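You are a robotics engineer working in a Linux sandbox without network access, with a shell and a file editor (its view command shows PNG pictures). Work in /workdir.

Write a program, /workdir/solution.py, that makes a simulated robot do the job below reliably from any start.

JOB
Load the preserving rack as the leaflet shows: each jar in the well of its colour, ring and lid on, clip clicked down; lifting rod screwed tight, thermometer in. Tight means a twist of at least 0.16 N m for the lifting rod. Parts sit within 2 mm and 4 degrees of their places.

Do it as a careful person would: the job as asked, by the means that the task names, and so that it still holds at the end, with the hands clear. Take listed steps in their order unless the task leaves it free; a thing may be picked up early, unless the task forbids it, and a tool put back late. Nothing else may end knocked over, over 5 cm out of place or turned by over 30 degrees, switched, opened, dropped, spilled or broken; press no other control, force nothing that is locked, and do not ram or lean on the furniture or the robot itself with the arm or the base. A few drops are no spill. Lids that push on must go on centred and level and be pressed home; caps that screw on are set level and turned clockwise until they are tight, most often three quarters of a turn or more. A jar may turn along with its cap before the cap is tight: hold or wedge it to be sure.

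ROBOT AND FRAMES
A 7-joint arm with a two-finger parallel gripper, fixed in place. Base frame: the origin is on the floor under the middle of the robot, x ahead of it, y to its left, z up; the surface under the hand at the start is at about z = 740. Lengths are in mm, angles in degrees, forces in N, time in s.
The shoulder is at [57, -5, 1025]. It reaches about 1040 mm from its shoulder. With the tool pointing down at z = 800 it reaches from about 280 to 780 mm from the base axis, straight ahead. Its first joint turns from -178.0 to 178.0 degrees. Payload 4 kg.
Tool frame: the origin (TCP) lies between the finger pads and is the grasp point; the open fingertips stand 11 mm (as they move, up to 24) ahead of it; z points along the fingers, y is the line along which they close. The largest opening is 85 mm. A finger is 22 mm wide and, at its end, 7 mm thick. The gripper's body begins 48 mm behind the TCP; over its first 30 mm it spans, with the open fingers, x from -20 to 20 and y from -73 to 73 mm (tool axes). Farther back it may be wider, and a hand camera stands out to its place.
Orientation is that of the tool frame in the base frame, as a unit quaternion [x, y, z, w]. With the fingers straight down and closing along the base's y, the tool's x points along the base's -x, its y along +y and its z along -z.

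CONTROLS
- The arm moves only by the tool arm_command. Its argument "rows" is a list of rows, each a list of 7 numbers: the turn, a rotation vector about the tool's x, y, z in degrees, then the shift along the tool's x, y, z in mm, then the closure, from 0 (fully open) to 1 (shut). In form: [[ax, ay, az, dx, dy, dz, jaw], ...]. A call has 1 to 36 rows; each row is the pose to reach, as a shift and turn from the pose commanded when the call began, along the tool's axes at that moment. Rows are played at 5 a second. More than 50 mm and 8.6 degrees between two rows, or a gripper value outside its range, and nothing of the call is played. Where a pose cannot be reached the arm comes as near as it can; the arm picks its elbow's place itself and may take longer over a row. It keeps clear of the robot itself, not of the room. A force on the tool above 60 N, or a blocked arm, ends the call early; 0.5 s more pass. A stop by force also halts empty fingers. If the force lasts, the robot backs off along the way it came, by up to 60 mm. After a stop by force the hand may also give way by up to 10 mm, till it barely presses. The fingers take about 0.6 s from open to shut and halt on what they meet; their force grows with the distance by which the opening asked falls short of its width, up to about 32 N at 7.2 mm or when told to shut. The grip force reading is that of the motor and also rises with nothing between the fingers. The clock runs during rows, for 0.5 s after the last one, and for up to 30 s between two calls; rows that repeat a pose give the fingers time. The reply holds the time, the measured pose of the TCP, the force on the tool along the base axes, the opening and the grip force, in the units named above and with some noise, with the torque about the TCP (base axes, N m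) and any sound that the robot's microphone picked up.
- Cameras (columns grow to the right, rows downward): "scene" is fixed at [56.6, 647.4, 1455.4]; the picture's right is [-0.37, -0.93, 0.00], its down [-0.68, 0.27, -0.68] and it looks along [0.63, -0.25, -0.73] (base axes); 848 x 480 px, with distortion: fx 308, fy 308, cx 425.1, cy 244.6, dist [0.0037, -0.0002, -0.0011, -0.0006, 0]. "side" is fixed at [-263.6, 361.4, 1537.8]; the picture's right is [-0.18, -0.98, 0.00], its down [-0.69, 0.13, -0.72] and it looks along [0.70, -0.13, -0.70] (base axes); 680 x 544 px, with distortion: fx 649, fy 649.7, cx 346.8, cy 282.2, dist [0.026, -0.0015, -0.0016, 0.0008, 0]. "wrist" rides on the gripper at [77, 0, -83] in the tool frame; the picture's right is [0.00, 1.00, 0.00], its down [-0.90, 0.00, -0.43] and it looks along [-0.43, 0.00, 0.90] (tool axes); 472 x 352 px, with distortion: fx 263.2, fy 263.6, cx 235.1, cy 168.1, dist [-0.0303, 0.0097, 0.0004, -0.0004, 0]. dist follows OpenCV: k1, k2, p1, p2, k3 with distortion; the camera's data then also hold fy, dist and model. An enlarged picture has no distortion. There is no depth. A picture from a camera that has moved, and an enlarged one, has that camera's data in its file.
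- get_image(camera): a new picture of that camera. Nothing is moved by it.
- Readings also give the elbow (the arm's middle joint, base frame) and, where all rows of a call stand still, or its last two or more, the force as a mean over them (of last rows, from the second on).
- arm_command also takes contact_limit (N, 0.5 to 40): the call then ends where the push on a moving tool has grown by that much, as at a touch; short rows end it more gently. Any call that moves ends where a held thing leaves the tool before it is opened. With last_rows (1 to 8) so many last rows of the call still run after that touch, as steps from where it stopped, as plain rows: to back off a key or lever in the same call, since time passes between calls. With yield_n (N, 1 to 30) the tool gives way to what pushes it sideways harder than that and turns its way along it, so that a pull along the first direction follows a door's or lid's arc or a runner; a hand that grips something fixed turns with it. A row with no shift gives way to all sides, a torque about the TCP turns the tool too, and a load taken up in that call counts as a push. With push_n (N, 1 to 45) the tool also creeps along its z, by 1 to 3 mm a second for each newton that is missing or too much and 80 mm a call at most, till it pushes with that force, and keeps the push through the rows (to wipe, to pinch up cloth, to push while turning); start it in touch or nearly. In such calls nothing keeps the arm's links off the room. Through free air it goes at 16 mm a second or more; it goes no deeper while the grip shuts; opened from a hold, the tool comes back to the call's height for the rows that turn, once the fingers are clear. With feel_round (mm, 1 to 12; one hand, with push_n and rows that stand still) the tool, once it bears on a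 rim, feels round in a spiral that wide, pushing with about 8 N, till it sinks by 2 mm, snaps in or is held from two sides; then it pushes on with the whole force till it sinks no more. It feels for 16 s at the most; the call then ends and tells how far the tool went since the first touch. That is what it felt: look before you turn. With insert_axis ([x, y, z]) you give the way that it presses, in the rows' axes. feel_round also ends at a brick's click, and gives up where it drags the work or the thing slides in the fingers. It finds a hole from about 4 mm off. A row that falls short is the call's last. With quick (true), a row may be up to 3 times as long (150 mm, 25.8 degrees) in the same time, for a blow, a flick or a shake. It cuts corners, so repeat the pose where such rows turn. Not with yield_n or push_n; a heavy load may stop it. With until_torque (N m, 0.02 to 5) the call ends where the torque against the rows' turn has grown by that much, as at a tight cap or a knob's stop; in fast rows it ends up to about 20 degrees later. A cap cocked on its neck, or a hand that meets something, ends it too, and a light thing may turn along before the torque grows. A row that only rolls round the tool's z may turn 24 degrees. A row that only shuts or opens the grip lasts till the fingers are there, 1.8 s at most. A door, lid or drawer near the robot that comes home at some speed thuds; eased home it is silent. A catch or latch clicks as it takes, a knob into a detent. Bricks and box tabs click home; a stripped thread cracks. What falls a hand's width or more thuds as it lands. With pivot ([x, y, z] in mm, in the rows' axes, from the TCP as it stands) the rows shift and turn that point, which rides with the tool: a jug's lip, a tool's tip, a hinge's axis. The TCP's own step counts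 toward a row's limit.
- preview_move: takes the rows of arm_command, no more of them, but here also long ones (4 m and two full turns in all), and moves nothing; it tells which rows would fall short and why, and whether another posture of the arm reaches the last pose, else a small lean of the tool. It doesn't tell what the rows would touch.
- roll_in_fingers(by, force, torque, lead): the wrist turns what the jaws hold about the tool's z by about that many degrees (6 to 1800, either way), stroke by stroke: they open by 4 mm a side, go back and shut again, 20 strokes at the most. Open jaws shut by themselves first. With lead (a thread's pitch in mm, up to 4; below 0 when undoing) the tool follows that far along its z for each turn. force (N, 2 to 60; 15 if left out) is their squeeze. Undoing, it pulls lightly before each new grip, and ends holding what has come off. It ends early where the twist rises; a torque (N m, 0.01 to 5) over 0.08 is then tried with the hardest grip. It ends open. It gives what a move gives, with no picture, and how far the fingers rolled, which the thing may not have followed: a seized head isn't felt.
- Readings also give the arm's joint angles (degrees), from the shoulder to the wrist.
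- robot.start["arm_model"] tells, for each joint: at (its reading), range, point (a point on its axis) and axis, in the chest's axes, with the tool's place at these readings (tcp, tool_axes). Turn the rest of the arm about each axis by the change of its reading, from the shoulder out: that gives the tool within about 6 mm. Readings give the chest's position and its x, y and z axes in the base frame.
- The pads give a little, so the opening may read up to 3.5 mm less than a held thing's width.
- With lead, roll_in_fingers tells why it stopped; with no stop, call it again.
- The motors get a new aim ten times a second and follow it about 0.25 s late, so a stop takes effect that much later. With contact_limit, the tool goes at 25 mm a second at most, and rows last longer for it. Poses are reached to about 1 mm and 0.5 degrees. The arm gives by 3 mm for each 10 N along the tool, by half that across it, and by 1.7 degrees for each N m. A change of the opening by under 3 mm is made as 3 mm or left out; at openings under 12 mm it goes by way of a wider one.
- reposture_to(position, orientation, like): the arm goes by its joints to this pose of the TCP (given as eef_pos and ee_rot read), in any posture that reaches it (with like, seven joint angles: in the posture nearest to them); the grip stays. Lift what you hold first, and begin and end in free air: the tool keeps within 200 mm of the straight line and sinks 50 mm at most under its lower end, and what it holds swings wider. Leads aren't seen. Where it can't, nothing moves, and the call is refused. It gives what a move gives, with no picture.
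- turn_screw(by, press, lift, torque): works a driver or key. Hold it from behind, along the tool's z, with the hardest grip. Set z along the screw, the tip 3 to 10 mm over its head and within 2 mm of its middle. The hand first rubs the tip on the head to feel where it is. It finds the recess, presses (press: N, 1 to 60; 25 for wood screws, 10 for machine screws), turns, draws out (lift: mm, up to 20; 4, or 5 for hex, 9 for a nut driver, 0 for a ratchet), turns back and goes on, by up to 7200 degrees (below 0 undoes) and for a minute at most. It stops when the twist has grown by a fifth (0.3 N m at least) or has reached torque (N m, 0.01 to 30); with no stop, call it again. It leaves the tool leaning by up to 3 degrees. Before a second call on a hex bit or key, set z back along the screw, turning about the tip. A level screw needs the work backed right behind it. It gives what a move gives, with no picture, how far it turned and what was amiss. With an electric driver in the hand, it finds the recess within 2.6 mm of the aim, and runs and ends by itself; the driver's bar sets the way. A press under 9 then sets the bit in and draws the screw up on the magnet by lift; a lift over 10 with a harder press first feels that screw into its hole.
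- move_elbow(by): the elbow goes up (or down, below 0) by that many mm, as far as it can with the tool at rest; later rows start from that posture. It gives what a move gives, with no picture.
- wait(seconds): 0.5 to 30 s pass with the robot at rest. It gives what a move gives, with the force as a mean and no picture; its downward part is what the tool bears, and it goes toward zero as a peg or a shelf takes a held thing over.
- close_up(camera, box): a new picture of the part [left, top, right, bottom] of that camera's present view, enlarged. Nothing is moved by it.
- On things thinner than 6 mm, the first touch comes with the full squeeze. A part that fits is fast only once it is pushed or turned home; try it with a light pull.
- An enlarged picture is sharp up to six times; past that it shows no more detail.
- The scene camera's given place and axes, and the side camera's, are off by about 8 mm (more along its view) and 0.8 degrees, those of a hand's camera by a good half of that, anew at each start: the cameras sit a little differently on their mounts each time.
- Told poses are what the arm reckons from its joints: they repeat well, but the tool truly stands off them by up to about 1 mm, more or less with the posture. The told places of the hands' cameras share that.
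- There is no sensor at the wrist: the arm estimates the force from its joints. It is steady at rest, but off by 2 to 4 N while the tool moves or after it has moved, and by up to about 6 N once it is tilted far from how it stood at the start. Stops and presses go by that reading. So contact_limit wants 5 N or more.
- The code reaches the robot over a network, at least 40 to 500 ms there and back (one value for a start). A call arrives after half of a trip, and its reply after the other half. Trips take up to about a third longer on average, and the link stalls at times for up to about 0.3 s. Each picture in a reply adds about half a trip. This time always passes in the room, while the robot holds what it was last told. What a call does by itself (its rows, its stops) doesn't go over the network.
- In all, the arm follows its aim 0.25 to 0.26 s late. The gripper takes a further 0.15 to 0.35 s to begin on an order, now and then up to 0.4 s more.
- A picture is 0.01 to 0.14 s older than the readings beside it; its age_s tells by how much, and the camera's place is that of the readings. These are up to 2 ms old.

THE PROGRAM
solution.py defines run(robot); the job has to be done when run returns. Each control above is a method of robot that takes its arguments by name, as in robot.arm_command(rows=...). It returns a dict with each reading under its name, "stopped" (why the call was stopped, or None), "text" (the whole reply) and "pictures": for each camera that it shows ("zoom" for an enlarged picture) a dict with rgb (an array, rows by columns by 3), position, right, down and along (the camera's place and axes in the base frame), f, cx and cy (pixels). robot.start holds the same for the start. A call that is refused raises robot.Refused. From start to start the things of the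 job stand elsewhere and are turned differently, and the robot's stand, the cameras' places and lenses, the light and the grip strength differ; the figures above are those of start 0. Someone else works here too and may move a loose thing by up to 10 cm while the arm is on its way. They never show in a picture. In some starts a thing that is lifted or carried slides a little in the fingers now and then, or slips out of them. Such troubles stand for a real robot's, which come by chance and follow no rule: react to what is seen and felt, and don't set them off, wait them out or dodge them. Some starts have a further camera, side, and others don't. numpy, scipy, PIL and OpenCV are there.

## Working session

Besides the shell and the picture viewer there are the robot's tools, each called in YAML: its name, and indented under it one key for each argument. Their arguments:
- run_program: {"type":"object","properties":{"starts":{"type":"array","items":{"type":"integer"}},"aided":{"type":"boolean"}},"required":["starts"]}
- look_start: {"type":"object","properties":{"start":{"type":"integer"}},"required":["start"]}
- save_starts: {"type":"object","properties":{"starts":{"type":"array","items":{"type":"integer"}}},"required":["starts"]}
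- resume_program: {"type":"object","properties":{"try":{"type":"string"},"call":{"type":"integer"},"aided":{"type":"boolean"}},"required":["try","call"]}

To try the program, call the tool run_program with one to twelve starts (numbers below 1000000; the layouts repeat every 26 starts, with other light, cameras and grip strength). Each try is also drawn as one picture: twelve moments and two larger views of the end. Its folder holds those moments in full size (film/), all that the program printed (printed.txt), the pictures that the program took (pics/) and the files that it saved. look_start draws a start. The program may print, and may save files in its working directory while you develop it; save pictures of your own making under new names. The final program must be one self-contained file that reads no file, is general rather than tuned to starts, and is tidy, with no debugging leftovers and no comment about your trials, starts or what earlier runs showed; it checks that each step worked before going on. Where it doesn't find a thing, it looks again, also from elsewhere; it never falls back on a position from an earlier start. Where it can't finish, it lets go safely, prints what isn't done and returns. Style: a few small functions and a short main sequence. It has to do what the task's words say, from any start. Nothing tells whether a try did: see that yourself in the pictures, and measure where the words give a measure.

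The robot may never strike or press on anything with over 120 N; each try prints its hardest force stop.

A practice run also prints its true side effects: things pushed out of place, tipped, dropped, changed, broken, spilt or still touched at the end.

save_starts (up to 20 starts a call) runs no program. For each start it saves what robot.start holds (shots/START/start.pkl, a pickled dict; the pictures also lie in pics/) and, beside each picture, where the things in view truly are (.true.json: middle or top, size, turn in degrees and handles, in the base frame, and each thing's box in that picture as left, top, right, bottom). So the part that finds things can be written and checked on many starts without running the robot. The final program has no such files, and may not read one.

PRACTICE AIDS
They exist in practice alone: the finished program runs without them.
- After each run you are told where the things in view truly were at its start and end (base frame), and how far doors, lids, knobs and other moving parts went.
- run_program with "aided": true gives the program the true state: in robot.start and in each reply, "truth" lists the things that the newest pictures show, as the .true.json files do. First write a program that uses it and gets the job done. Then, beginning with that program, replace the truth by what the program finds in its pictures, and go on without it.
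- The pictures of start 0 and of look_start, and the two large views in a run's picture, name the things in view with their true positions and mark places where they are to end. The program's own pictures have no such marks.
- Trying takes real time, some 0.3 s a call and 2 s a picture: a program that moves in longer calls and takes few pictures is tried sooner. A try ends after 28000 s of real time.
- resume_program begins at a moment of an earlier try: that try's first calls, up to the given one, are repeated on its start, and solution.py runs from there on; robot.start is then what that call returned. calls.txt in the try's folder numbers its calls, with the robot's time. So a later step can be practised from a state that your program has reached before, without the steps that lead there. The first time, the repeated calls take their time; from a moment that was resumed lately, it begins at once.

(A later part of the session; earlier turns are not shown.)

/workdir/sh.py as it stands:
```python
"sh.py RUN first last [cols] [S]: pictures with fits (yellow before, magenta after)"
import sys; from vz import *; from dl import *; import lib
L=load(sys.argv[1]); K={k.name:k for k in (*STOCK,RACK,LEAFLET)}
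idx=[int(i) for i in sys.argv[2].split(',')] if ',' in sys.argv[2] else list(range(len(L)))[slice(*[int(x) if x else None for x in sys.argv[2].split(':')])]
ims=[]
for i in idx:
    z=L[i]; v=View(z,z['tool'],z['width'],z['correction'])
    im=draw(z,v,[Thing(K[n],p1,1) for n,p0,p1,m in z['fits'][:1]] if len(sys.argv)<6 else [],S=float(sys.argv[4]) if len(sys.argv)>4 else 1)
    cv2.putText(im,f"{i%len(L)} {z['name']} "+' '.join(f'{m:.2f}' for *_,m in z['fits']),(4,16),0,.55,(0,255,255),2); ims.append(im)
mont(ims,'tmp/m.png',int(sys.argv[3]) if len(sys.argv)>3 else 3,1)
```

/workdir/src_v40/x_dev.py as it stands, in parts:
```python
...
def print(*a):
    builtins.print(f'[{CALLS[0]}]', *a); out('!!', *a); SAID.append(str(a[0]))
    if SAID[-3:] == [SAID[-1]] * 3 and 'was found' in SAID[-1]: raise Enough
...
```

```bash
cd /workdir; grep -n -i "60 N\|force on\|backed" runs/041_start97/log.txt | cut -c1-260; for s in 73 76 78 80 81 95 97; do echo == $s; python - <<P
import re
L=open('/workdir/runs/041_start$s/log.txt').read().split('\n')
for i,l in enumerate(L):
    if '!!' in l and 'upright' not in l:
        j=[k for k in range(i,len(L)) if 'approach' in L[k]][:1]
        for x in L[max(i-(7 if 'go in' in l else 3),0):i+1]+[L[k] for k in range(i,j[0]) if 'found' in L[k]]+L[j[0]:j[0]+2]: print(re.sub(r' +',' ',x)[:165])
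        print()
P
done
```

```text
184:[547]    arm_ [272.4, -159.4, 763.9] F [-1.4, 3.2, -0.3] w 0.0 stopped in row 1: the force on the tool passed its limit at 60 N (the readings are from after the stop)  
== 73
[234] lower [441. 8. 799. 0. 0. -31.] err [-1.4 0.5 21.4] [ 0.6 0.2 -0.3]
[238] arm_ [491.0, 62.8, 819.9] F [0.9, 0.8, -2.1] w 53.2 stopped in row 1: TOUCH 
[238] lower [434. 8. 799. 0. 0. -31.] err [ 2.1 -0.1 20.5] [0.4 0.2 0.2]
[241] arm_ [492.4, 59.9, 819.3] F [-0.9, 2.0, -1.9] w 53.2 stopped in row 1: TOUCH 
[241] lower [435. 8. 799. 0. 0. -31.] err [ 1.1 2.8 19.9] [ 0.6 0.2 -0.1]
[244] arm_ [493.7, 62.9, 819.4] F [-2.0, 1.0, 0.9] w 53.2 stopped in row 1: TOUCH 
[244] lower [440. 9. 799. 0. 0. -32.] err [-1. -2.3 20. ] [-0.5 -0.2 0.1]
[245] !! Trouble: the orange jar does not go in
[367] found 0 271s orang 433,440,740:0.79 ring 553,399,755:0.77 
[367] approach orange jar polar [577. 50. 792. -0. -0. 10.] open 74 cost 0.0 t 978
[371] look_again #72 orange jar m 0.77 d [0.1 0.3 0. ] [ 0. 0. -0.] [433. 440. 740.] yaw -0.0 tilt 0.0 

[672] look_again #113 lid m 0.90 d [ 0.1 -0.1 0. ] [ 0. 0. -0.] [ 544.6 -283.7 740. ] yaw -0.0 tilt 0.0 
[677] width 52.8
[679] arm_ [547.6, -277.2, 834.8] F [-2.6, -0.4, 0.1] w 0.0 stopped in row 1: the held thing left the tool 
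[679] !! Trouble: the lid did not arrive
[806] found 0 84s therm 402,-57,763:0.79 
[806] approach lid polar [562. -30. 763. 0. 0. -15.] open 70 cost 0.0 t 1363
[810] look_again #144 lid m 0.89 d [-0.2 -0. 0. ] [ 0. 0. -0.] [ 544.9 -284.3 740. ] yaw -0.0 tilt 0.0 

== 76
[301] approach clip polar [531. 86. 763. 45. 1. 91.] open 76 cost 0.0 t 681
[305] look_again #55 clip m 0.06 d [-1.6 21.3 0. ] [-0. 0. -0.6] [ 66.2 529.5 748. ] yaw 86.4 tilt 90.0 
[305] look_again #55 clip m 0.06 d [-1.6 21.3 0. ] [-0. 0. -0.6] [ 66.2 529.5 748. ] yaw 86.4 tilt 90.0 
[305] !! Trouble: the clip is not where it should be
[416] found 0 214s ring 323,622,755:0.79 ring 329,494,755:0.77 ring 262,561,755:0.75 
[416] approach clip polar [532. 91. 763. 45. -6. 82.] open 76 cost 0.0 t 968
[420] look_again #82 clip m 0.83 d [ 0.1 -1.5 0. ] [ 0. 0. -0.] [ 49.2 533.1 748. ] yaw 82.8 tilt 90.0 

[694] look_again #117 clip m 0.86 d [0.3 0.1 0. ] [ 0. -0. -0.1] [701.5 155.8 748. ] yaw 39.7 tilt 90.0 
[694] look_again #117 clip m 0.88 d [-0.1 -0.1 0. ] [ 0. -0. -0.] [701.4 155.7 748. ] yaw 39.7 tilt 90.0 
[697] arm_ [722.5, 157.7, 779.5] F [-1.0, 0.0, 2.2] w 18.0 stopped in row 1: TOUCH 
[697] !! Trouble: the hand met something at the clip
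[816] found 0 96s 
[816] approach clip polar [651. 13. 761. -0. -0. 74.] open 70.2825905587154 cost 3.0 t 1355
[820] look_again #146 clip m 0.85 d [-0. -0.1 0. ] [-0. -0. -0.1] [701.7 155.6 748. ] yaw 39.7 tilt 90.0 

== 78
[193] approach yellow jar polar [419. 67. 792. 0. 0. -7.] open 74 cost 0.0 t 572
[197] look_again #39 yellow jar m 0.88 d [ 0.1 -0.1 0. ] [0. 0. 0.] [223.2 385.8 740. ] yaw 0.0 tilt 0.0 
[197] look_again #39 yellow jar m 0.87 d [-0. -0.1 0. ] [ 0. 0. -0.] [223.2 385.8 740. ] yaw -0.0 tilt 0.0 
[202] !! Trouble: the fingers missed the yellow jar
[301] found 0 192s lid 599,62,740:0.80 ring 422,444,755:0.77 
[301] approach yellow jar polar [493. 69. 792. -0. -0. 6.] open 74 cost 0.0 t 838
[305] look_again #63 yellow jar m 0.74 d [-0.2 0.3 0. ] [0. 0. 0.] [238.7 459.7 740. ] yaw -0.0 tilt 0.0 

== 80
[155] look_again #36 purple jar m 0.57 d [-0.4 0.7 0. ] [0. 0. 0.] [253. 316.2 740. ] yaw -0.0 tilt 0.0 
[155] look_again #36 purple jar m 0.55 d [ 0.1 -0.1 0. ] [0. 0. 0.] [253.1 316.1 740. ] yaw 0.0 tilt 0.0 
[160] arm_ [254.0, 316.0, 862.5] F [0.7, 0.6, 0.2] w 20.4 stopped in row 7: the held thing left the tool 
[160] !! Trouble: the purple jar did not come up
[267] found 0 220s green 301,215,740:0.79 purpl 277,308,740:0.69 
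[267] approach purple jar polar [377. 55. 792. -0. -0. 5.] open 74 cost 0.0 t 842
[271] look_again #62 purple jar m 0.58 d [-0.6 1. 0. ] [0. 0. 0.] [276.1 309.2 740. ] yaw -0.0 tilt 0.0 

[289] look_again #64 green jar m 0.66 d [-0.7 0.8 0. ] [ 0. 0. -0.] [300.2 215.8 740. ] yaw 0.0 tilt 0.0 
[289] look_again #64 green jar m 0.70 d [ 0.1 -0.1 0. ] [0. 0. 0.] [300.3 215.7 740. ] yaw 0.0 tilt 0.0 
[291] arm_ [300.9, 215.4, 812.7] F [0.0, 1.5, 0.6] w 74.8 stopped in row 2: TOUCH 
[291] !! Trouble: the hand met something at the green jar
[402] found 0 163s 
[402] approach green jar polar [346. 31. 792. 0. 0. -1.] open 74 cost 0.0 t 1099
[406] look_again #91 green jar m 0.71 d [-0.1 1.3 0. ] [0. 0. 0.] [357.4 177. 740. ] yaw 0.0 tilt 0.0 

[496] look_again #103 lid m 0.93 d [-0.6 1.1 0. ] [0. 0. 0.] [399.3 111.9 740. ] yaw 0.0 tilt 0.0 
[496] look_again #103 lid m 0.94 d [ 0.2 -0.3 0. ] [0. 0. 0.] [399.4 111.6 740. ] yaw 0.0 tilt 0.0 
[501] arm_ [400.2, 111.4, 833.6] F [0.5, 0.7, -1.2] w 42.8 stopped in row 8: the held thing left the tool 
[501] !! Trouble: the lid did not come up
[608] found 0 107s 
[608] approach lid polar [359. 13. 763. -0. -0. 2.] open 70 cost 0.0 t 1317
[612] look_again #129 lid m 0.91 d [-0.5 1. 0. ] [0. 0. 0.] [409.1 82.8 740. ] yaw 0.0 tilt 0.0 

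== 81
[504] approach clip polar [593. 5. 761. -0. -0. 41.] open 76 cost 0.0 t 797
[508] look_again #81 clip m 0.67 d [-0.5 -0.1 0. ] [0. 0. 0.1] [649.6 53.5 748. ] yaw 136.1 tilt 90.0 
[508] look_again #81 clip m 0.80 d [0.2 0. 0. ] [ 0. 0. -0.] [649.4 53.6 748. ] yaw 136.1 tilt 90.0 
[513] !! Trouble: the fingers missed the clip
[616] found 0 153s 
[616] approach clip polar [536. 3. 761. -0. -0. 44.] open 76 cost 0.0 t 1033
[620] look_again #106 clip m 0.79 d [-0.8 -0.1 0. ] [-0. -0. 0.2] [594.5 25.2 748. ] yaw 136.7 tilt 90.0 

== 95
[279] look_again #54 lid m 0.83 d [-0.2 -0.1 0. ] [ 0. 0. -0.] [ 292.8 -295.3 740. ] yaw 0.0 tilt 0.0 
[279] look_again #54 lid m 0.85 d [0.1 0. 0. ] [ 0. 0. -0.] [ 292.9 -295.3 740. ] yaw -0.0 tilt 0.0 
[282] arm_ [293.8, -295.2, 768.0] F [-1.0, 1.4, 0.9] w 70.3 stopped in row 1: TOUCH 
[282] !! Trouble: the hand met something at the lid
[397] found 0 244s ring 616,114,755:0.80 
[397] approach lid polar [408. -44. 763. 0. 0. -1.] open 70 cost 0.0 t 998
[401] look_again #82 lid m 0.92 d [-0.4 0.2 0. ] [0. 0. 0.] [ 354.4 -281.4 740. ] yaw 0.0 tilt 0.0 

== 97
[543] look_again #88 clip m 0.83 d [ 0. -0. 0.] [-0. -0. -0.2] [ 274.2 -157.8 748. ] yaw -69.4 tilt 90.0 
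[543] look_again #88 clip m 0.87 d [ 0. -0. 0.] [ 0. -0. 0.1] [ 274.2 -157.8 748. ] yaw -69.3 tilt 90.0 
[547] arm_ [272.4, -159.4, 763.9] F [-1.4, 3.2, -0.3] w 0.0 stopped in row 1: the force on the tool passed its limit at 60 N (the readings are from after the stop) 
[548] !! Trouble: the fingers missed the clip
[667] found 0 103s 
[667] approach clip polar [300. -48. 763. 45. -5. 84.] open 76 cost 0.0 t 1126
[671] look_again #117 clip m 0.89 d [-0.2 -1.1 0. ] [-0. 0. -0.2] [ 266. -218.8 748. ] yaw -54.5 tilt 90.0 
```

```bash
cd /workdir; python sh.py 041_start97 130,131,162,163 4 1; cp tmp/m.png tmp/m1.png; python sh.py 041_start79 68,124,187,250,280,281 6 0.7; python - <<'P'
import cv2,numpy as np
a,b=cv2.imread('/workdir/tmp/m1.png'),cv2.imread('/workdir/tmp/m.png'); w=max(a.shape[1],b.shape[1])
cv2.imwrite('/workdir/tmp/m.png',np.vstack([np.pad(x,((0,0),(0,w-x.shape[1]),(0,0))) for x in (a,b)]))
P
```

```text
(no output)
```

View /workdir/tmp/m.png

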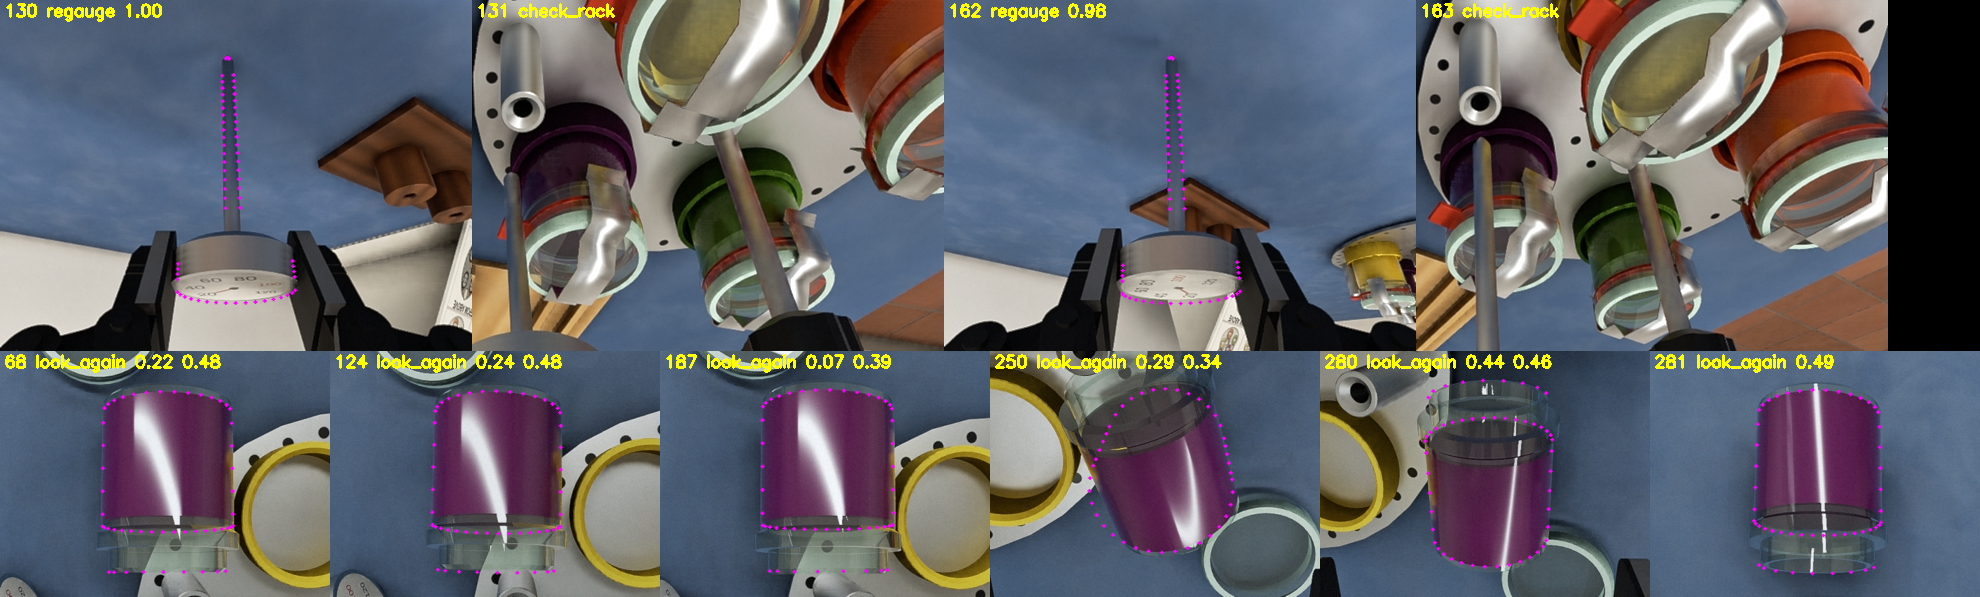

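```bash
cd /workdir; wc -l src/*.py; cat src/a_base.py src/b_arm.py
```

```text
   92 src/a_base.py
  245 src/b_arm.py
  266 src/c_parts.py
  246 src/d_see.py
  224 src/e_bench.py
  365 src/f_hand.py
  302 src/g_job.py
   10 src/h_run.py
   44 src/x_collect.py
  111 src/x_dev.py
   18 src/x_run.py
    7 src/x_survey.py
   29 src/x_t.py
 1959 total
"""Loads the preserving rack: jars, rings, lids, clips, lifting rod and thermometer.

Lengths are in mm and angles in degrees. A pose is a 4 x 4 matrix in the base frame.
"""
import contextlib
import itertools
from dataclasses import dataclass, field

import cv2
import numpy as np
from scipy.spatial import cKDTree
from scipy.spatial.transform import Rotation

TABLE = 740.0
X, Y, Z = np.eye(3)
O = np.zeros(3)


class Trouble(Exception):
    """A step did not work."""


class Misfit(Trouble):
    """A planned move won't do after all; nothing has been touched."""


# ---------------------------------------------------------------- geometry

def unit(v):
    return v / np.maximum(np.linalg.norm(v, axis=-1, keepdims=True), 1e-9)


def heading(angle):
    a = np.radians(angle)
    return np.stack([np.cos(a), np.sin(a), 0 * a], -1)


def bearing(v):
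    return np.degrees(np.arctan2(v[1], v[0]))


def wrap(angle, period=360):
    return (angle + period / 2) % period - period / 2


def between(u, v):
    return np.degrees(np.arccos(np.clip(unit(u) @ unit(v), -1, 1)))


def apart(p, q):
    """Distance as seen from above."""
    return np.linalg.norm((p - q)[..., :2], axis=-1)


def shift(v):
    pose = np.eye(4)
    pose[:3, 3] = v
    return pose


def turn(vector):
    pose = np.eye(4)
    pose[:3, :3] = Rotation.from_rotvec(np.array(vector, float), degrees=True).as_matrix()
    return pose


def turn_of(pose):
    return Rotation.from_matrix(pose[:3, :3]).as_rotvec(degrees=True)


def swing(u, v):
    """The least turn that takes direction u to direction v."""
    return turn(unit(np.cross(u, v)) * between(u, v))


def at(pose):
    return pose[:3, 3]


def carry(pose, points):
    return np.asarray(points, float) @ pose[:3, :3].T + at(pose)


def flat(place, angle=0.0):
    return shift(place) @ turn(Z * angle)


def about(point, rotation):
    return shift(point) @ rotation @ shift(-point)


inverse = np.linalg.inv


# ---------------------------------------------------------------- the arm

SHOULDER = np.array([60.0, 0.0, 1025.0])
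UPPER_ARM, FOREARM, HAND = 420.8, 314.4, 309.5
WIDE = 85.0
DOWN = turn(X * 180)


def tool(place, facing, tilt=0.0):
    """The hand pointing down, its camera toward `facing`, its fingers tilted that way."""
    return flat(place, facing) @ turn(-Y * tilt) @ DOWN


def radial(place):
    """Distance and bearing of a place from the shoulder."""
    return apart(place, SHOULDER), bearing(place - SHOULDER)


def polar(distance, angle, height):
    return SHOULDER * [1, 1, 0] + distance * heading(angle) + Z * height


def wrist_angles(pose):
    """Joints 4 to 7 with the elbow up, or None where the pose is out of reach."""
    wrist = at(pose) - HAND * pose[:3, 2] - SHOULDER
    cosine = (wrist @ wrist - UPPER_ARM ** 2 - FOREARM ** 2) / (2 * UPPER_ARM * FOREARM)
    if not -0.79 < cosine < 0.975:
        return None
    elbow = np.arccos(cosine)
    pitch = (np.arctan2(np.hypot(*wrist[:2]), wrist[2]) + elbow
             - np.arctan2(FOREARM * np.sin(elbow), UPPER_ARM + FOREARM * cosine))
    forearm = turn(Z * bearing(wrist)) @ turn(Y * np.degrees(pitch))
    m = forearm[:3, :3].T @ pose[:3, :3] @ np.diag([-1, -1, 1])
    q5, q6 = -bearing(m[:, 2]), between(m[:, 2], Z)
    q7 = -bearing(m[2] * [-1, 1, 1])
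    if abs(q5) > 115:
        q5, q6, q7 = wrap(q5 + 180), -q6, wrap(q7 + 180)
    return (np.degrees(elbow), q5, q6, q7) if abs(q6) < 110 else None


def strain(pose):
    """How awkward a pose is for the arm: 0 is easy, infinite is out of reach."""
    angles = wrist_angles(pose)
    if angles is None:
        return np.inf
    q4, q5, q6, q7 = angles
    excess = [(28 - q4) / 12, (q4 - 130) / 15, (abs(q5) - 75) / 30, min(25 - q6, 40) / 15,
              (q6 - 95) / 15, (abs(q7) - 125) / 25]
    return np.maximum(excess, 0).sum() + abs(q7) / 400


def fingertip(opening):
    """How far the fingertips stand ahead of the TCP."""
    return np.sqrt(57 ** 2 - max(opening / 2 - 6.3, 0) ** 2) - 32.8


def hand_boxes(opening):
    """Low and high corners of boxes round the half of the hand with y > 0, pads first."""
    t, h = fingertip(opening), opening / 2
    return np.array([
        [(-11, h, t - 6), (11, h + 7.5, t)], [(-11, h, t - 24), (11, h + 14, t - 6)],
        [(-14, h, t - 38), (14, h + 22, t - 24)], [(-20, h, t - 62), (20, h + 34, t - 38)],
        [(-20, 0, -105), (20, max(h + 34, 66), min(t - 62, -48))], [(-38, 0, -145), (38, 42, -82)],
        [(-46, 0, -360), (46, 46, -145)], [(-56, 0, -124), (-30, 18, -85)],
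        [(38, 0, -130), (98, 16, -84)], [(30, 0, -169), (77, 46, -142)]], float)


def corners(boxes):
    picks = np.array(list(itertools.product((0, 1), repeat=3)))
    return boxes[:, picks, [0, 1, 2]]


def box_gap(points, boxes):
    gaps = np.maximum(boxes[:, 0] - points[:, None], points[:, None] - boxes[:, 1]).max(2)
    return gaps.min(initial=100.0)


def hand_gap(pose, opening, obstacles):
    """Room between the hand and the nearest of the obstacle points."""
    local = carry(inverse(pose), obstacles)
    local[:, 1] = abs(local[:, 1])
    near = (abs(local[:, 0]) < 130) & (local[:, 1] < 110) & (local[:, 2] < 60)
    return box_gap(local[near], hand_boxes(opening))


def hand_bottom(pose, opening):
    points = corners(hand_boxes(opening)).reshape(-1, 3)
    return carry(pose, np.vstack([points, points * [1, -1, 1]]))[:, 2].min()


def to_polar(pose, roll_hint):
    """Distance, bearing, height, the fingers' lean and their roll, as seen from the shoulder."""
    distance, angle = radial(at(pose))
    local = turn(-Z * angle) @ pose
    lean = swing(-Z, local[:3, 2])
    roll = bearing((inverse(lean) @ local)[:3, 0])
    return np.array([distance, angle, pose[2, 3], *turn_of(lean)[:2],
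                     roll_hint + wrap(roll - roll_hint)])


def from_polar(c):
    return flat(polar(*c[:3]), c[1]) @ turn([c[3], c[4], 0]) @ turn(Z * c[5]) @ DOWN


def sampled(waypoints, pace):
    """Poses along polar waypoints, at most `pace` times a row's limits apart."""
    poses = []
    for a, b in zip(waypoints, waypoints[1:]):
        d = abs(b - a)
        length = np.linalg.norm([d[0], np.radians(d[1]) * max(a[0], b[0]), d[2]])
        angle = np.hypot(np.hypot(d[3], d[4]), max(d[1], abs(b[1] - a[1] + b[5] - a[5])))
        count = int(np.ceil(max(length / 45, angle / 7.2) / pace - 0.01))
        poses += [from_polar(a + (b - a) * (i + 1) / count) for i in range(count)]
    return poses or [from_polar(waypoints[-1])]


def routes(a, b, pace):
    """Ways between two polar poses, from the most direct to the highest."""
    for level in TABLE + np.array([0, 130, 170, 220, 270, 330]):
        raised = [np.r_[c[:2], max(c[2], level), c[3:]] for c in (a, b)]
        drawn_in = [np.r_[min(c[0], 540), c[1:3], 0, 0, c[5]] for c in raised]
        for via in (raised, [raised[0], *drawn_in, raised[1]], drawn_in):
            yield sampled([a, *via, b], pace)


class Arm:
    """Moves the hand and keeps the latest readings."""

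    def __init__(self, robot):
        self.robot = robot
        self.reading = robot.start
        self.opening = min(robot.start["width"], WIDE)
        self.load = None
        self.snaps = 0

    @property
    def pose(self):
        rotation = Rotation.from_quat(self.reading["ee_rot"]).as_rotvec(degrees=True)
        return shift(self.reading["eef_pos"]) @ turn(rotation)

    @property
    def width(self):
        return self.reading["width"]

    @property
    def is_holding(self):
        return self.width > self.opening + 0.7

    def call(self, control, **arguments):
        self.reading = {**self.reading, **getattr(self.robot, control)(**arguments)}
        self.snaps += "snap" in self.reading["text"]
        return self.reading

    def rows(self, start, poses):
        rows, last = [], np.zeros(3)
        for step in (inverse(start) @ pose for pose in poses):
            short = turn_of(step)
            last = min(short, short - 360 * unit(short), key=lambda v: np.linalg.norm(v - last))
            rows.append([*last.tolist(), *at(step).tolist(), 1 - self.opening / WIDE])
        return rows

    def follow(self, poses, **limits):
        """Plays the poses; tells whether something stopped the arm."""
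        start = self.pose
        for i in range(0, len(poses), 36):
            if self.call("arm_command", rows=self.rows(start, poses[i:i + 36]), **limits)["stopped"]:
                return True
            start = poses[i:i + 36][-1]
        return False

    def line(self, goal, step=20.0, **limits):
        start = self.pose
        change = inverse(start) @ goal
        count = int(max(np.linalg.norm(at(change)) / step, np.linalg.norm(turn_of(change)) / 6)) + 1
        return self.follow([start @ shift(at(change) * s) @ turn(turn_of(change) * s)
                            for s in np.arange(1, count + 1) / count], **limits)

    def nudge(self, way, **limits):
        return self.line(shift(way) @ self.pose, **limits)

    def grip(self, opening):
        self.opening = float(np.clip(opening, 0, WIDE))
        self.follow([self.pose] * 4)

    def can_follow(self, poses):
        picks = np.unique(np.linspace(0, len(poses) - 1, 36).round().astype(int))
        rows = self.rows(self.pose, [poses[i] for i in picks])
        try:
            return "would fall short" not in self.robot.preview_move(rows=rows)["text"]
        except self.robot.Refused:
            return False

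    def room(self, pose, obstacles):
        """Room round the hand and its load at a pose."""
        opening = max(self.opening, self.width)
        gap = min(hand_gap(pose, opening, obstacles), hand_bottom(pose, opening) - TABLE)
        if self.load:
            held, box = pose @ self.load.pose, self.load.bounds[None]
            gap = min(gap, box_gap(carry(inverse(held), obstacles), box),
                      carry(held, corners(box)[0])[:, 2].min() - TABLE)
        return gap

    def plan(self, goal, obstacles, then=()):
        """A free path to the goal from which the poses in `then` can be reached, or None.

        Near a tight end the path may be tight as well; if it can, it gains room with the distance.
        """
        if wrist_angles(goal) is None:
            return None
        ends = np.array([at(self.pose), at(goal)])
        rooms = np.array([self.room(end, obstacles) for end in (self.pose, goal)])
        least = np.minimum(rooms - 2, 0.6 * rooms)

        def is_free(path, gain):
            return all(map(wrist_angles, path[3:])) and all(
                self.room(p, obstacles) > min(22, *(least + gain * apart(ends, at(p)))) for p in path)

        start, roll = to_polar(self.pose, self.reading["joint angles"][6]), wrist_angles(goal)[3]
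        rolls = [r for r in (roll, roll - 360, roll + 360) if abs(r) < 200]
        for gain, roll in itertools.product((0.12, 0), rolls):
            paths = routes(start, to_polar(goal, roll), 0.7 if self.load else 1)
            for path in itertools.islice((path for path in paths if is_free(path, gain)), 4):
                if self.can_follow([*path, *then]):
                    return path
        return None

    def straighten(self, obstacles):
        """Goes high over the table and brings the arm into its plain, elbow-up posture there."""
        angle = np.clip(radial(at(self.pose))[1], -80, 80)
        goal = tool(polar(450, angle, TABLE + 290), angle)
        q4, _, q6, _ = wrist_angles(goal)
        with contextlib.suppress(self.robot.Refused):
            self.follow(self.plan(goal, obstacles) or [])
            self.call("reposture_to", position=at(goal).tolist(),
                      orientation=Rotation.from_matrix(goal[:3, :3]).as_quat().tolist(),
                      like=[float(q) for q in (angle, 180 - q4 - q6, 0, q4, 0, q6, 0)])

    def travel(self, goal, obstacles, then=()):
        path = self.plan(goal, obstacles, then)
        if path is None:
            raise Misfit("no free way for the arm")
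        if self.follow(path):
            raise Trouble("the arm was stopped on its way")
```

```bash
cd /workdir; cat src/f_hand.py
```

```text
# ---------------------------------------------------------------- choosing grasps and places

TILTS = 0, 10, 20, 35, 45, 52, 58
STEEP = -0.45                           # the fingers always point down by more than this


@dataclass
class Grasp:
    pose: np.ndarray                    # the hand, in the thing's frame
    opening: float
    width: float                        # what the fingers read when they hold it
    cost: float = 0.0
    shallow: bool = False               # the fingertips feel their way down to what the thing lies on


def pinch(place, facing, tilt, width):
    """The hand with the low end of its pads, shut to `width`, at a place."""
    x = -11 * np.clip(tilt / 40, -1, 1)
    lift = (11 - abs(x)) * abs(np.sin(np.radians(tilt)))
    return tool(place + Z * lift, facing, tilt) @ shift([-x, 0, -fingertip(width)])


def is_upright(thing, within=25):
    return between(thing.pose[:3, 2], Z) < within


def grasp_of(thing, hand, opening, width, cost=0.0, shallow=False):
    return Grasp(inverse(thing.pose) @ hand, opening, width, cost, shallow)


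def jar_grasps(jar):
    return [grasp_of(jar, tool(carry(jar.pose, Z * 52), facing, tilt), opening, 53.5, tilt / 8 + cost)
            for facing in ROUND for tilt in (0, 8, 16, 26) for opening, cost in ((74, 0), (63, 1))
            if is_upright(jar, 6)]


def lid_grasps(lid):
    return [grasp_of(lid, pinch(lid.place + Z * 2.5, facing, tilt, 54), opening, 53.5, tilt / 12 + cost)
            for facing in ROUND for tilt in (0, 10, 20, 30, 42) for opening, cost in ((70, 0), (62, 1))
            if is_upright(lid, 4)]


def tab_grasps(ring, depth=7, cost=0):
    """The fingers reach down past both sides of the tab."""
    return [Grasp(shift([39 + out, 0, -depth]) @ turn([lean, tilt, 0]) @ pinch(O, 180, 0, 12), 19, 11,
                  cost + out + (abs(lean) + abs(tilt)) / 2, depth < 0)
            for out in (0, 2) for lean in (0, -3, 3) for tilt in (0, -3, 3)]


def tab_tip_grasps(ring):
    """The very fingertips pinch the tab where it lies flat on something."""
    return tab_grasps(ring, -1.8, 4)


def push_grasps(ring, way):
    """The open fingers stand behind the ring, outside of its rails."""
    behind = flat(ring.place, bearing(way)) @ shift([-33, 0, -4])
    return [grasp_of(ring, behind @ turn([lean, tilt, 0]) @ pinch(O, 180, 0, 39), 39, 39,
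                     (abs(lean) + abs(tilt)) / 4) for lean in (0, -3, 3, -6, 6) for tilt in (0, -6, 6)]


def rake_grasps(thing, way):
    """The shut fingertips stand just over the table behind a part of the thing."""
    grasps, foot = [], flat(thing.place * [1, 1, 0] + Z * (TABLE + 6), bearing(way))
    for behind, aside, side, tilt in itertools.product(
            range(5, 50, 8), (0, -9, 9), (0, -12, 12), TILTS):
        hand = pinch(carry(foot, [-behind, aside, 0]), radial(thing.place)[1] + side, tilt, 0)
        if hand_gap(hand, 0, thing.points) > 2:
            grasps.append(grasp_of(thing, hand, 0, 0, behind / 15 + abs(aside) / 6 + tilt / 30))
    return grasps


def turning_clip_grasps(clip):
    """Across the legs of a clip on its side, and aslant, so that the same hand can stand it on its feet."""
    place, way = carry(clip.pose, Z * 2) - Z * 6.3, bearing(-clip.pose[:3, 2])
    return [grasp_of(clip, pinch(place, way, tilt, 61), opening, 60, cost + abs(tilt - 45) / 15)
            for tilt in (45, 40, 50) for opening, cost in ((76, 0), (68, 1)) if abs(clip.pose[2, 1]) > 0.95]


def hump_grasps(clip):
    along = bearing(clip.pose[:3, 0])
    return [grasp_of(clip, pinch(carry(clip.pose, Z * 11), along + back, tilt, 16), 32, 16, abs(tilt) / 8)
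            for back in (0, 180) for tilt in (0, 10, 20, 30) if is_upright(clip, 8)]


def head_grasps(thing):
    """Over the head toward the foot, so that the same hand can hold a stick or a jar upright."""
    height, width, depth = {ROD: (0, 31, 8), THERMOMETER: (0, 42, 12)}.get(thing.kind, (40, 53, 12))
    place, way = carry(thing.pose, Z * height), bearing(-thing.pose[:3, 2])
    return [grasp_of(thing, tool(place, way, tilt) @ shift(Z * (depth - fingertip(width))), width + 16, width,
                     abs(tilt - 45) / 10) for tilt in (45, 38, 52)]


def face_grasps(stick):
    """Between the two faces of the head, short of the shaft. The rod's knob tapers, so it holds less well."""
    along, (width, cost) = stick.pose[:3, 2], (25.5, 7) if stick.kind is ROD else (12, 2.5)
    askew, short = about(stick.place, swing(along * [1, 1, 0], along)), shift(-Z * (6 + fingertip(width)))
    return [grasp_of(stick, askew @ tool(stick.place, bearing(along) + side, tilt) @ short, width + 14, width,
                     cost + tilt / 25) for side in (90, -90) for tilt in TILTS]


def any_grasps(thing):
    """All ways to pinch the thing, however it lies."""
    grasps, body = face_grasps(thing) if thing.kind in STICKS else [], thing.points
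    twins = np.arange(0, 180, 7.5) if thing.kind.twins is ROUND else thing.kind.twins
    for p, twin, side in itertools.product(thing.kind.pinches, twins, (1, -1)):
        frame = thing.pose @ turn(Z * twin)
        place, across = carry(frame, p.place), side * frame[:3, :3] @ p.across
        slope = abs(between(across, Z) - 90)
        for tilt in TILTS if slope < 50 else ():
            hand = about(place, swing(across * [1, 1, 0], across)) @ pinch(
                place - Z * p.depth, bearing(across) + 90, tilt, p.width)
            if hand_gap(hand, p.width + 3, body) > 0:
                cost = p.cost + (slope + tilt) / 20 + max(0, 3.5 - hand_gap(hand, p.width + p.room, body))
                grasps.append(grasp_of(thing, hand, p.width + p.room, p.width, cost, p.depth < 0))
    return grasps


def backed(hand):
    return hand @ shift(-Z * 72 / max(-hand[2, 2], 0.75))


def raised(hand, height=70):
    return shift(Z * height) @ hand


def awkwardness(hand, opening, obstacles):
    """The cost of having the hand at a thing, and of the ways there and back; infinite if it won't do."""
    if hand[2, 2] > STEEP or wrist_angles(hand) is None:
        return np.inf
    poses = hand, backed(hand), raised(hand)
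    cost = sum(map(strain, poses)) / 2
    if cost == np.inf or hand_bottom(hand, opening) < TABLE - 0.5:
        return np.inf
    near = obstacles[apart(obstacles, at(hand)) < 330]
    gap = min(hand_gap(pose, opening, near) for pose in (*poses, hand @ shift(-Z * 25)))
    return cost + max(0, 10 - gap) / 3 if gap > 1.5 else np.inf


def ranked_grasps(bench, thing, grasps):
    """The grasps that will do, with their costs, the best first; one that was tried before costs more."""
    obstacles, costs = bench.obstacles(thing), []
    for grasp in grasps:
        hand = thing.pose @ grasp.pose
        repeats = sum(np.allclose(hand, pose, rtol=0, atol=[0.1, 0.1, 0.1, 8]) for pose in bench.tried)
        costs.append(grasp.cost + 2 * repeats + awkwardness(hand, grasp.opening, obstacles))
    return [(c, g) for c, g in sorted(zip(costs, grasps), key=lambda pair: pair[0]) if c < np.inf]


def ranked_targets(bench, thing, grasp, targets, roll):
    """The targets, and their twins, at which the grasp can deliver the thing; the best first."""
    obstacles, found = bench.obstacles(thing), []
    for i, target in enumerate(targets):
        for pose in (target @ turn(Z * a) for a in thing.kind.twins):
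            cost = awkwardness(pose @ grasp.pose, grasp.opening, obstacles)
            if cost < np.inf:
                found.append((cost + i / 10 + abs(wrist_angles(pose @ grasp.pose)[3] - roll) / 150, pose))
        if found and min(cost for cost, _ in found) < 1.5 + i / 8:
            break
    return sorted(found, key=lambda pair: pair[0])


def best_grasp(bench, thing, grasps, targets):
    """The least awkward grasp that serves for both taking and placing, with its cost."""
    best, ups = (np.inf, None), [(t @ turn(Z * a))[2, :3] for t in targets[:1] for a in thing.kind.twins]
    grasps = [g for g in grasps if any(up @ g.pose[:3, 2] < STEEP for up in ups)]
    for cost, grasp in ranked_grasps(bench, thing, grasps)[:25]:
        if cost < best[0] - 0.7:
            placed = ranked_targets(bench, thing, grasp, targets, wrist_angles(thing.pose @ grasp.pose)[3])
            if placed and cost + placed[0][0] < best[0]:
                best = cost + placed[0][0], grasp
    return best


def free_spots(bench, thing):
    """Roomy places within easy reach, the best first."""
    nearest = cKDTree(bench.obstacles(thing)[:, :2])
    spots = [polar(r, a, TABLE) for r in range(380, 690, 25) for a in np.arange(-80, 110, 1500 / r)]
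    room = [min(nearest.query(s[:2])[0], depth_in(bench.table, s) + 10, 110) for s in spots]
    worth = [r - apart(s, thing.place) / 25 - abs(radial(s)[0] - 540) / 10 for r, s in zip(room, spots)]
    chosen = []
    for i in np.argsort(worth)[::-1]:
        if room[i] > 45 and len(chosen) < 12 and all(apart(spots[i], s) > 55 for s in chosen):
            chosen.append(spots[i])
    return chosen


def free_poses(bench, thing, rest, next_grasps):
    """Poses on free table in which one of the next grasps will be easy."""
    obstacles = bench.obstacles(thing)
    nearest, found = cKDTree(obstacles[:, :2]), []
    for i, spot in enumerate(free_spots(bench, thing)):
        for angle in range(0, 360, 30 if len(thing.kind.headings(rest)) > 1 else 360):
            there = Thing(thing.kind, flat(spot, radial(spot)[1] + angle) @ rest)
            if (nearest.query(there.points[:, :2])[0].min() > 18
                    and min(depth_in(bench.table, p) for p in there.points[::7]) > 25):
                grasps = next_grasps(there)
                cost = min((awkwardness(there.pose @ g.pose, g.opening, obstacles)
                            for g in grasps if g.cost < grasps[0].cost + 0.6), default=0)
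                found.append((cost + i / 5, there.pose))
    return [pose for cost, pose in sorted(found, key=lambda pair: pair[0])[:14] if cost < 8]


# ---------------------------------------------------------------- taking and setting down

def holds(arm, grasp):
    return grasp.width - 4.5 < arm.width < grasp.width + 3.5


def look_again(bench, thing, slack=LEVEL):
    """Updates a thing's pose from a new picture; tells how far it was off."""
    view = bench.picture(thing.points)
    for lenient, needed in ((False, thing.kind.sure / 2), (bool(thing.views), 0.55)):
        seen = fit(thing.kind, thing.pose, [view], 5, slack, lenient=lenient)
        if seen.match > needed:
            break
    else:
        bench.forget(thing, thing.place)
        raise Trouble(f"the {thing.kind.name} is not where it should be")
    if thing.views and apart(seen.place, thing.place) < 5:
        seen = fit(thing.kind, seen.pose, [view] * 4 + thing.views, 2, lenient=lenient)
    else:
        thing.views = []
    off = np.linalg.norm(seen.points - thing.points, axis=1).max()
    thing.pose = seen.pose
    return off


def approach(bench, thing, grasp):
    """Goes over the thing, looks at it once more and lowers the open fingers; tells the hand's aim."""
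    arm = bench.arm
    bench.tried.append(thing.pose @ grasp.pose)
    for _ in range(3):
        arm.opening = grasp.opening
        hand = thing.pose @ grasp.pose
        arm.travel(backed(hand), bench.obstacles(), then=[hand, raised(hand)])
        if look_again(bench, thing) < 6:
            break
    hand = thing.pose @ grasp.pose
    if awkwardness(hand, grasp.opening, bench.obstacles(thing)) == np.inf:
        raise Misfit(f"no room for the hand at the {thing.kind.name}")
    arm.line(hand @ shift(-Z * 34))
    touched = arm.line(hand @ shift(-Z * 8), contact_limit=8)
    if touched or arm.line(hand @ shift(Z * 4 * grasp.shallow), contact_limit=6):
        if np.linalg.norm(at(arm.pose) - at(hand)) > 3.5:
            raise Trouble(f"the hand met something at the {thing.kind.name}")
    return hand


def take(bench, thing, grasp):
    arm, hand = bench.arm, approach(bench, thing, grasp)
    arm.grip(grasp.width - 1.5 if grasp.shallow else 0)
    if not holds(arm, grasp):
        arm.grip(grasp.opening)
        raise Trouble(f"the fingers missed the {thing.kind.name}")
    sideways = Y * at(inverse(arm.pose) @ hand)[1]
    arm.load = Thing(thing.kind, inverse(arm.pose @ shift(sideways)) @ thing.pose)
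    bench.held = thing, grasp
    if arm.line(raised(arm.pose), 10):
        raise Trouble(f"the {thing.kind.name} did not come up")


def regauge(bench, reach, slack, outline=None):
    """Measures how the thing sits in the fingers now; tells whether it was seen there."""
    arm = bench.arm
    expected = Thing(arm.load.kind, arm.pose @ arm.load.pose)
    view = bench.picture(expected.points, 2 * reach)
    seen = fit(expected.kind, expected.pose, [view], reach, slack, arm.pose @ shift(Z * 15), outline)
    if seen.match > 0.45:
        arm.load.pose = inverse(arm.pose) @ seen.pose
    return seen.match > 0.45


def bring(bench, targets, height=45):
    """Carries the thing over one of the targets and tells which."""
    arm, (thing, grasp) = bench.arm, bench.held
    for _, target in ranked_targets(bench, thing, grasp, targets, arm.reading["joint angles"][6])[:6]:
        hand = target @ inverse(arm.load.pose)
        path = arm.plan(raised(hand, height), bench.obstacles(thing), then=[hand])
        if path:
            if arm.follow(path) or not arm.is_holding:
                raise Trouble(f"the {thing.kind.name} did not arrive")
            return target
    raise Trouble(f"no way to bring the {thing.kind.name} to its place")


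def lower(bench, target, entry=3.0):
    """Lowers the thing till it bears on something; tells how much too high it is then."""
    arm = bench.arm
    hand = target @ inverse(arm.load.pose)
    arm.line(raised(hand, entry + 12), 10)
    if not arm.line(raised(hand, entry + 2), contact_limit=7):
        arm.line(raised(hand, -6), contact_limit=6)
    return arm.pose[2, 3] - hand[2, 3]


def feel_in(bench, target, depth):
    """Lowers the thing `depth` into its hole; where it bears on the rim, tries a little to each side."""
    arm, (thing, grasp) = bench.arm, bench.held
    across = bearing(arm.pose[:3, 1])
    for distance, angle in [(0, 0), *itertools.product((2.2, 4.4), (90, -90, 0, 180))]:
        high = lower(bench, shift(distance * heading(across + angle)) @ target, depth)
        if high < depth / 2:
            if high > -4.5 and holds(arm, grasp):
                return
            break
        arm.nudge(Z * 6)
    raise Trouble(f"the {thing.kind.name} does not go in")


def let_go(bench, pose=None):
    """Opens the fingers and draws the hand back."""
    arm, (thing, grasp) = bench.arm, bench.held
    thing.pose, thing.views = arm.pose @ arm.load.pose if pose is None else pose, []
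    arm.load = bench.held = None
    arm.grip(grasp.opening)
    arm.line(backed(arm.pose), 15)


def settled(bench, target):
    """The target, moved level to where the held thing is."""
    return shift((at(bench.arm.pose @ bench.arm.load.pose) - at(target)) * [1, 1, 0]) @ target


def set_down(bench, targets):
    """Sets the thing down by touch, as it may have slid in the fingers."""
    target = bring(bench, targets)
    lower(bench, target, 20)
    if not bench.arm.is_holding:
        raise Trouble(f"the {bench.held[0].kind.name} slipped out")
    let_go(bench, settled(bench, target))


def is_covered(bench, thing):
    """Whether a stick lies on or over the thing."""
    for stick in bench.loose(ROD) + bench.loose(THERMOMETER):
        if stick is not thing:
            distance, nearest = cKDTree(thing.points[:, :2]).query(stick.points[:, :2])
            under = thing.points[nearest[distance < 5], 2].max(initial=0)
            if (stick.points[distance < 5, 2] > under).any():
                return True
    return False


def handiest(bench, things, grasps_of, targets_of):
    """The thing that is easiest to move, with its grasp and its targets; or None."""
    best = np.inf, None
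    for thing in sorted(things, key=lambda t: radial(t.place)[0]):
        if best[0] > 3 and not is_covered(bench, thing):
            targets = targets_of(thing)
            cost, grasp = best_grasp(bench, thing, grasps_of(thing), targets)
            if cost < best[0]:
                best = cost, (thing, grasp, targets)
    return best[1]


def move_one(bench, things, grasps_of, rest, next_grasps):
    """Sets one of the things on free table, ready for its next grasp; tells whether it could."""
    choice = handiest(bench, things, grasps_of, lambda t: free_poses(bench, t, rest, next_grasps))
    if choice:
        take(bench, *choice[:2])
        set_down(bench, choice[2])
    return bool(choice)
```

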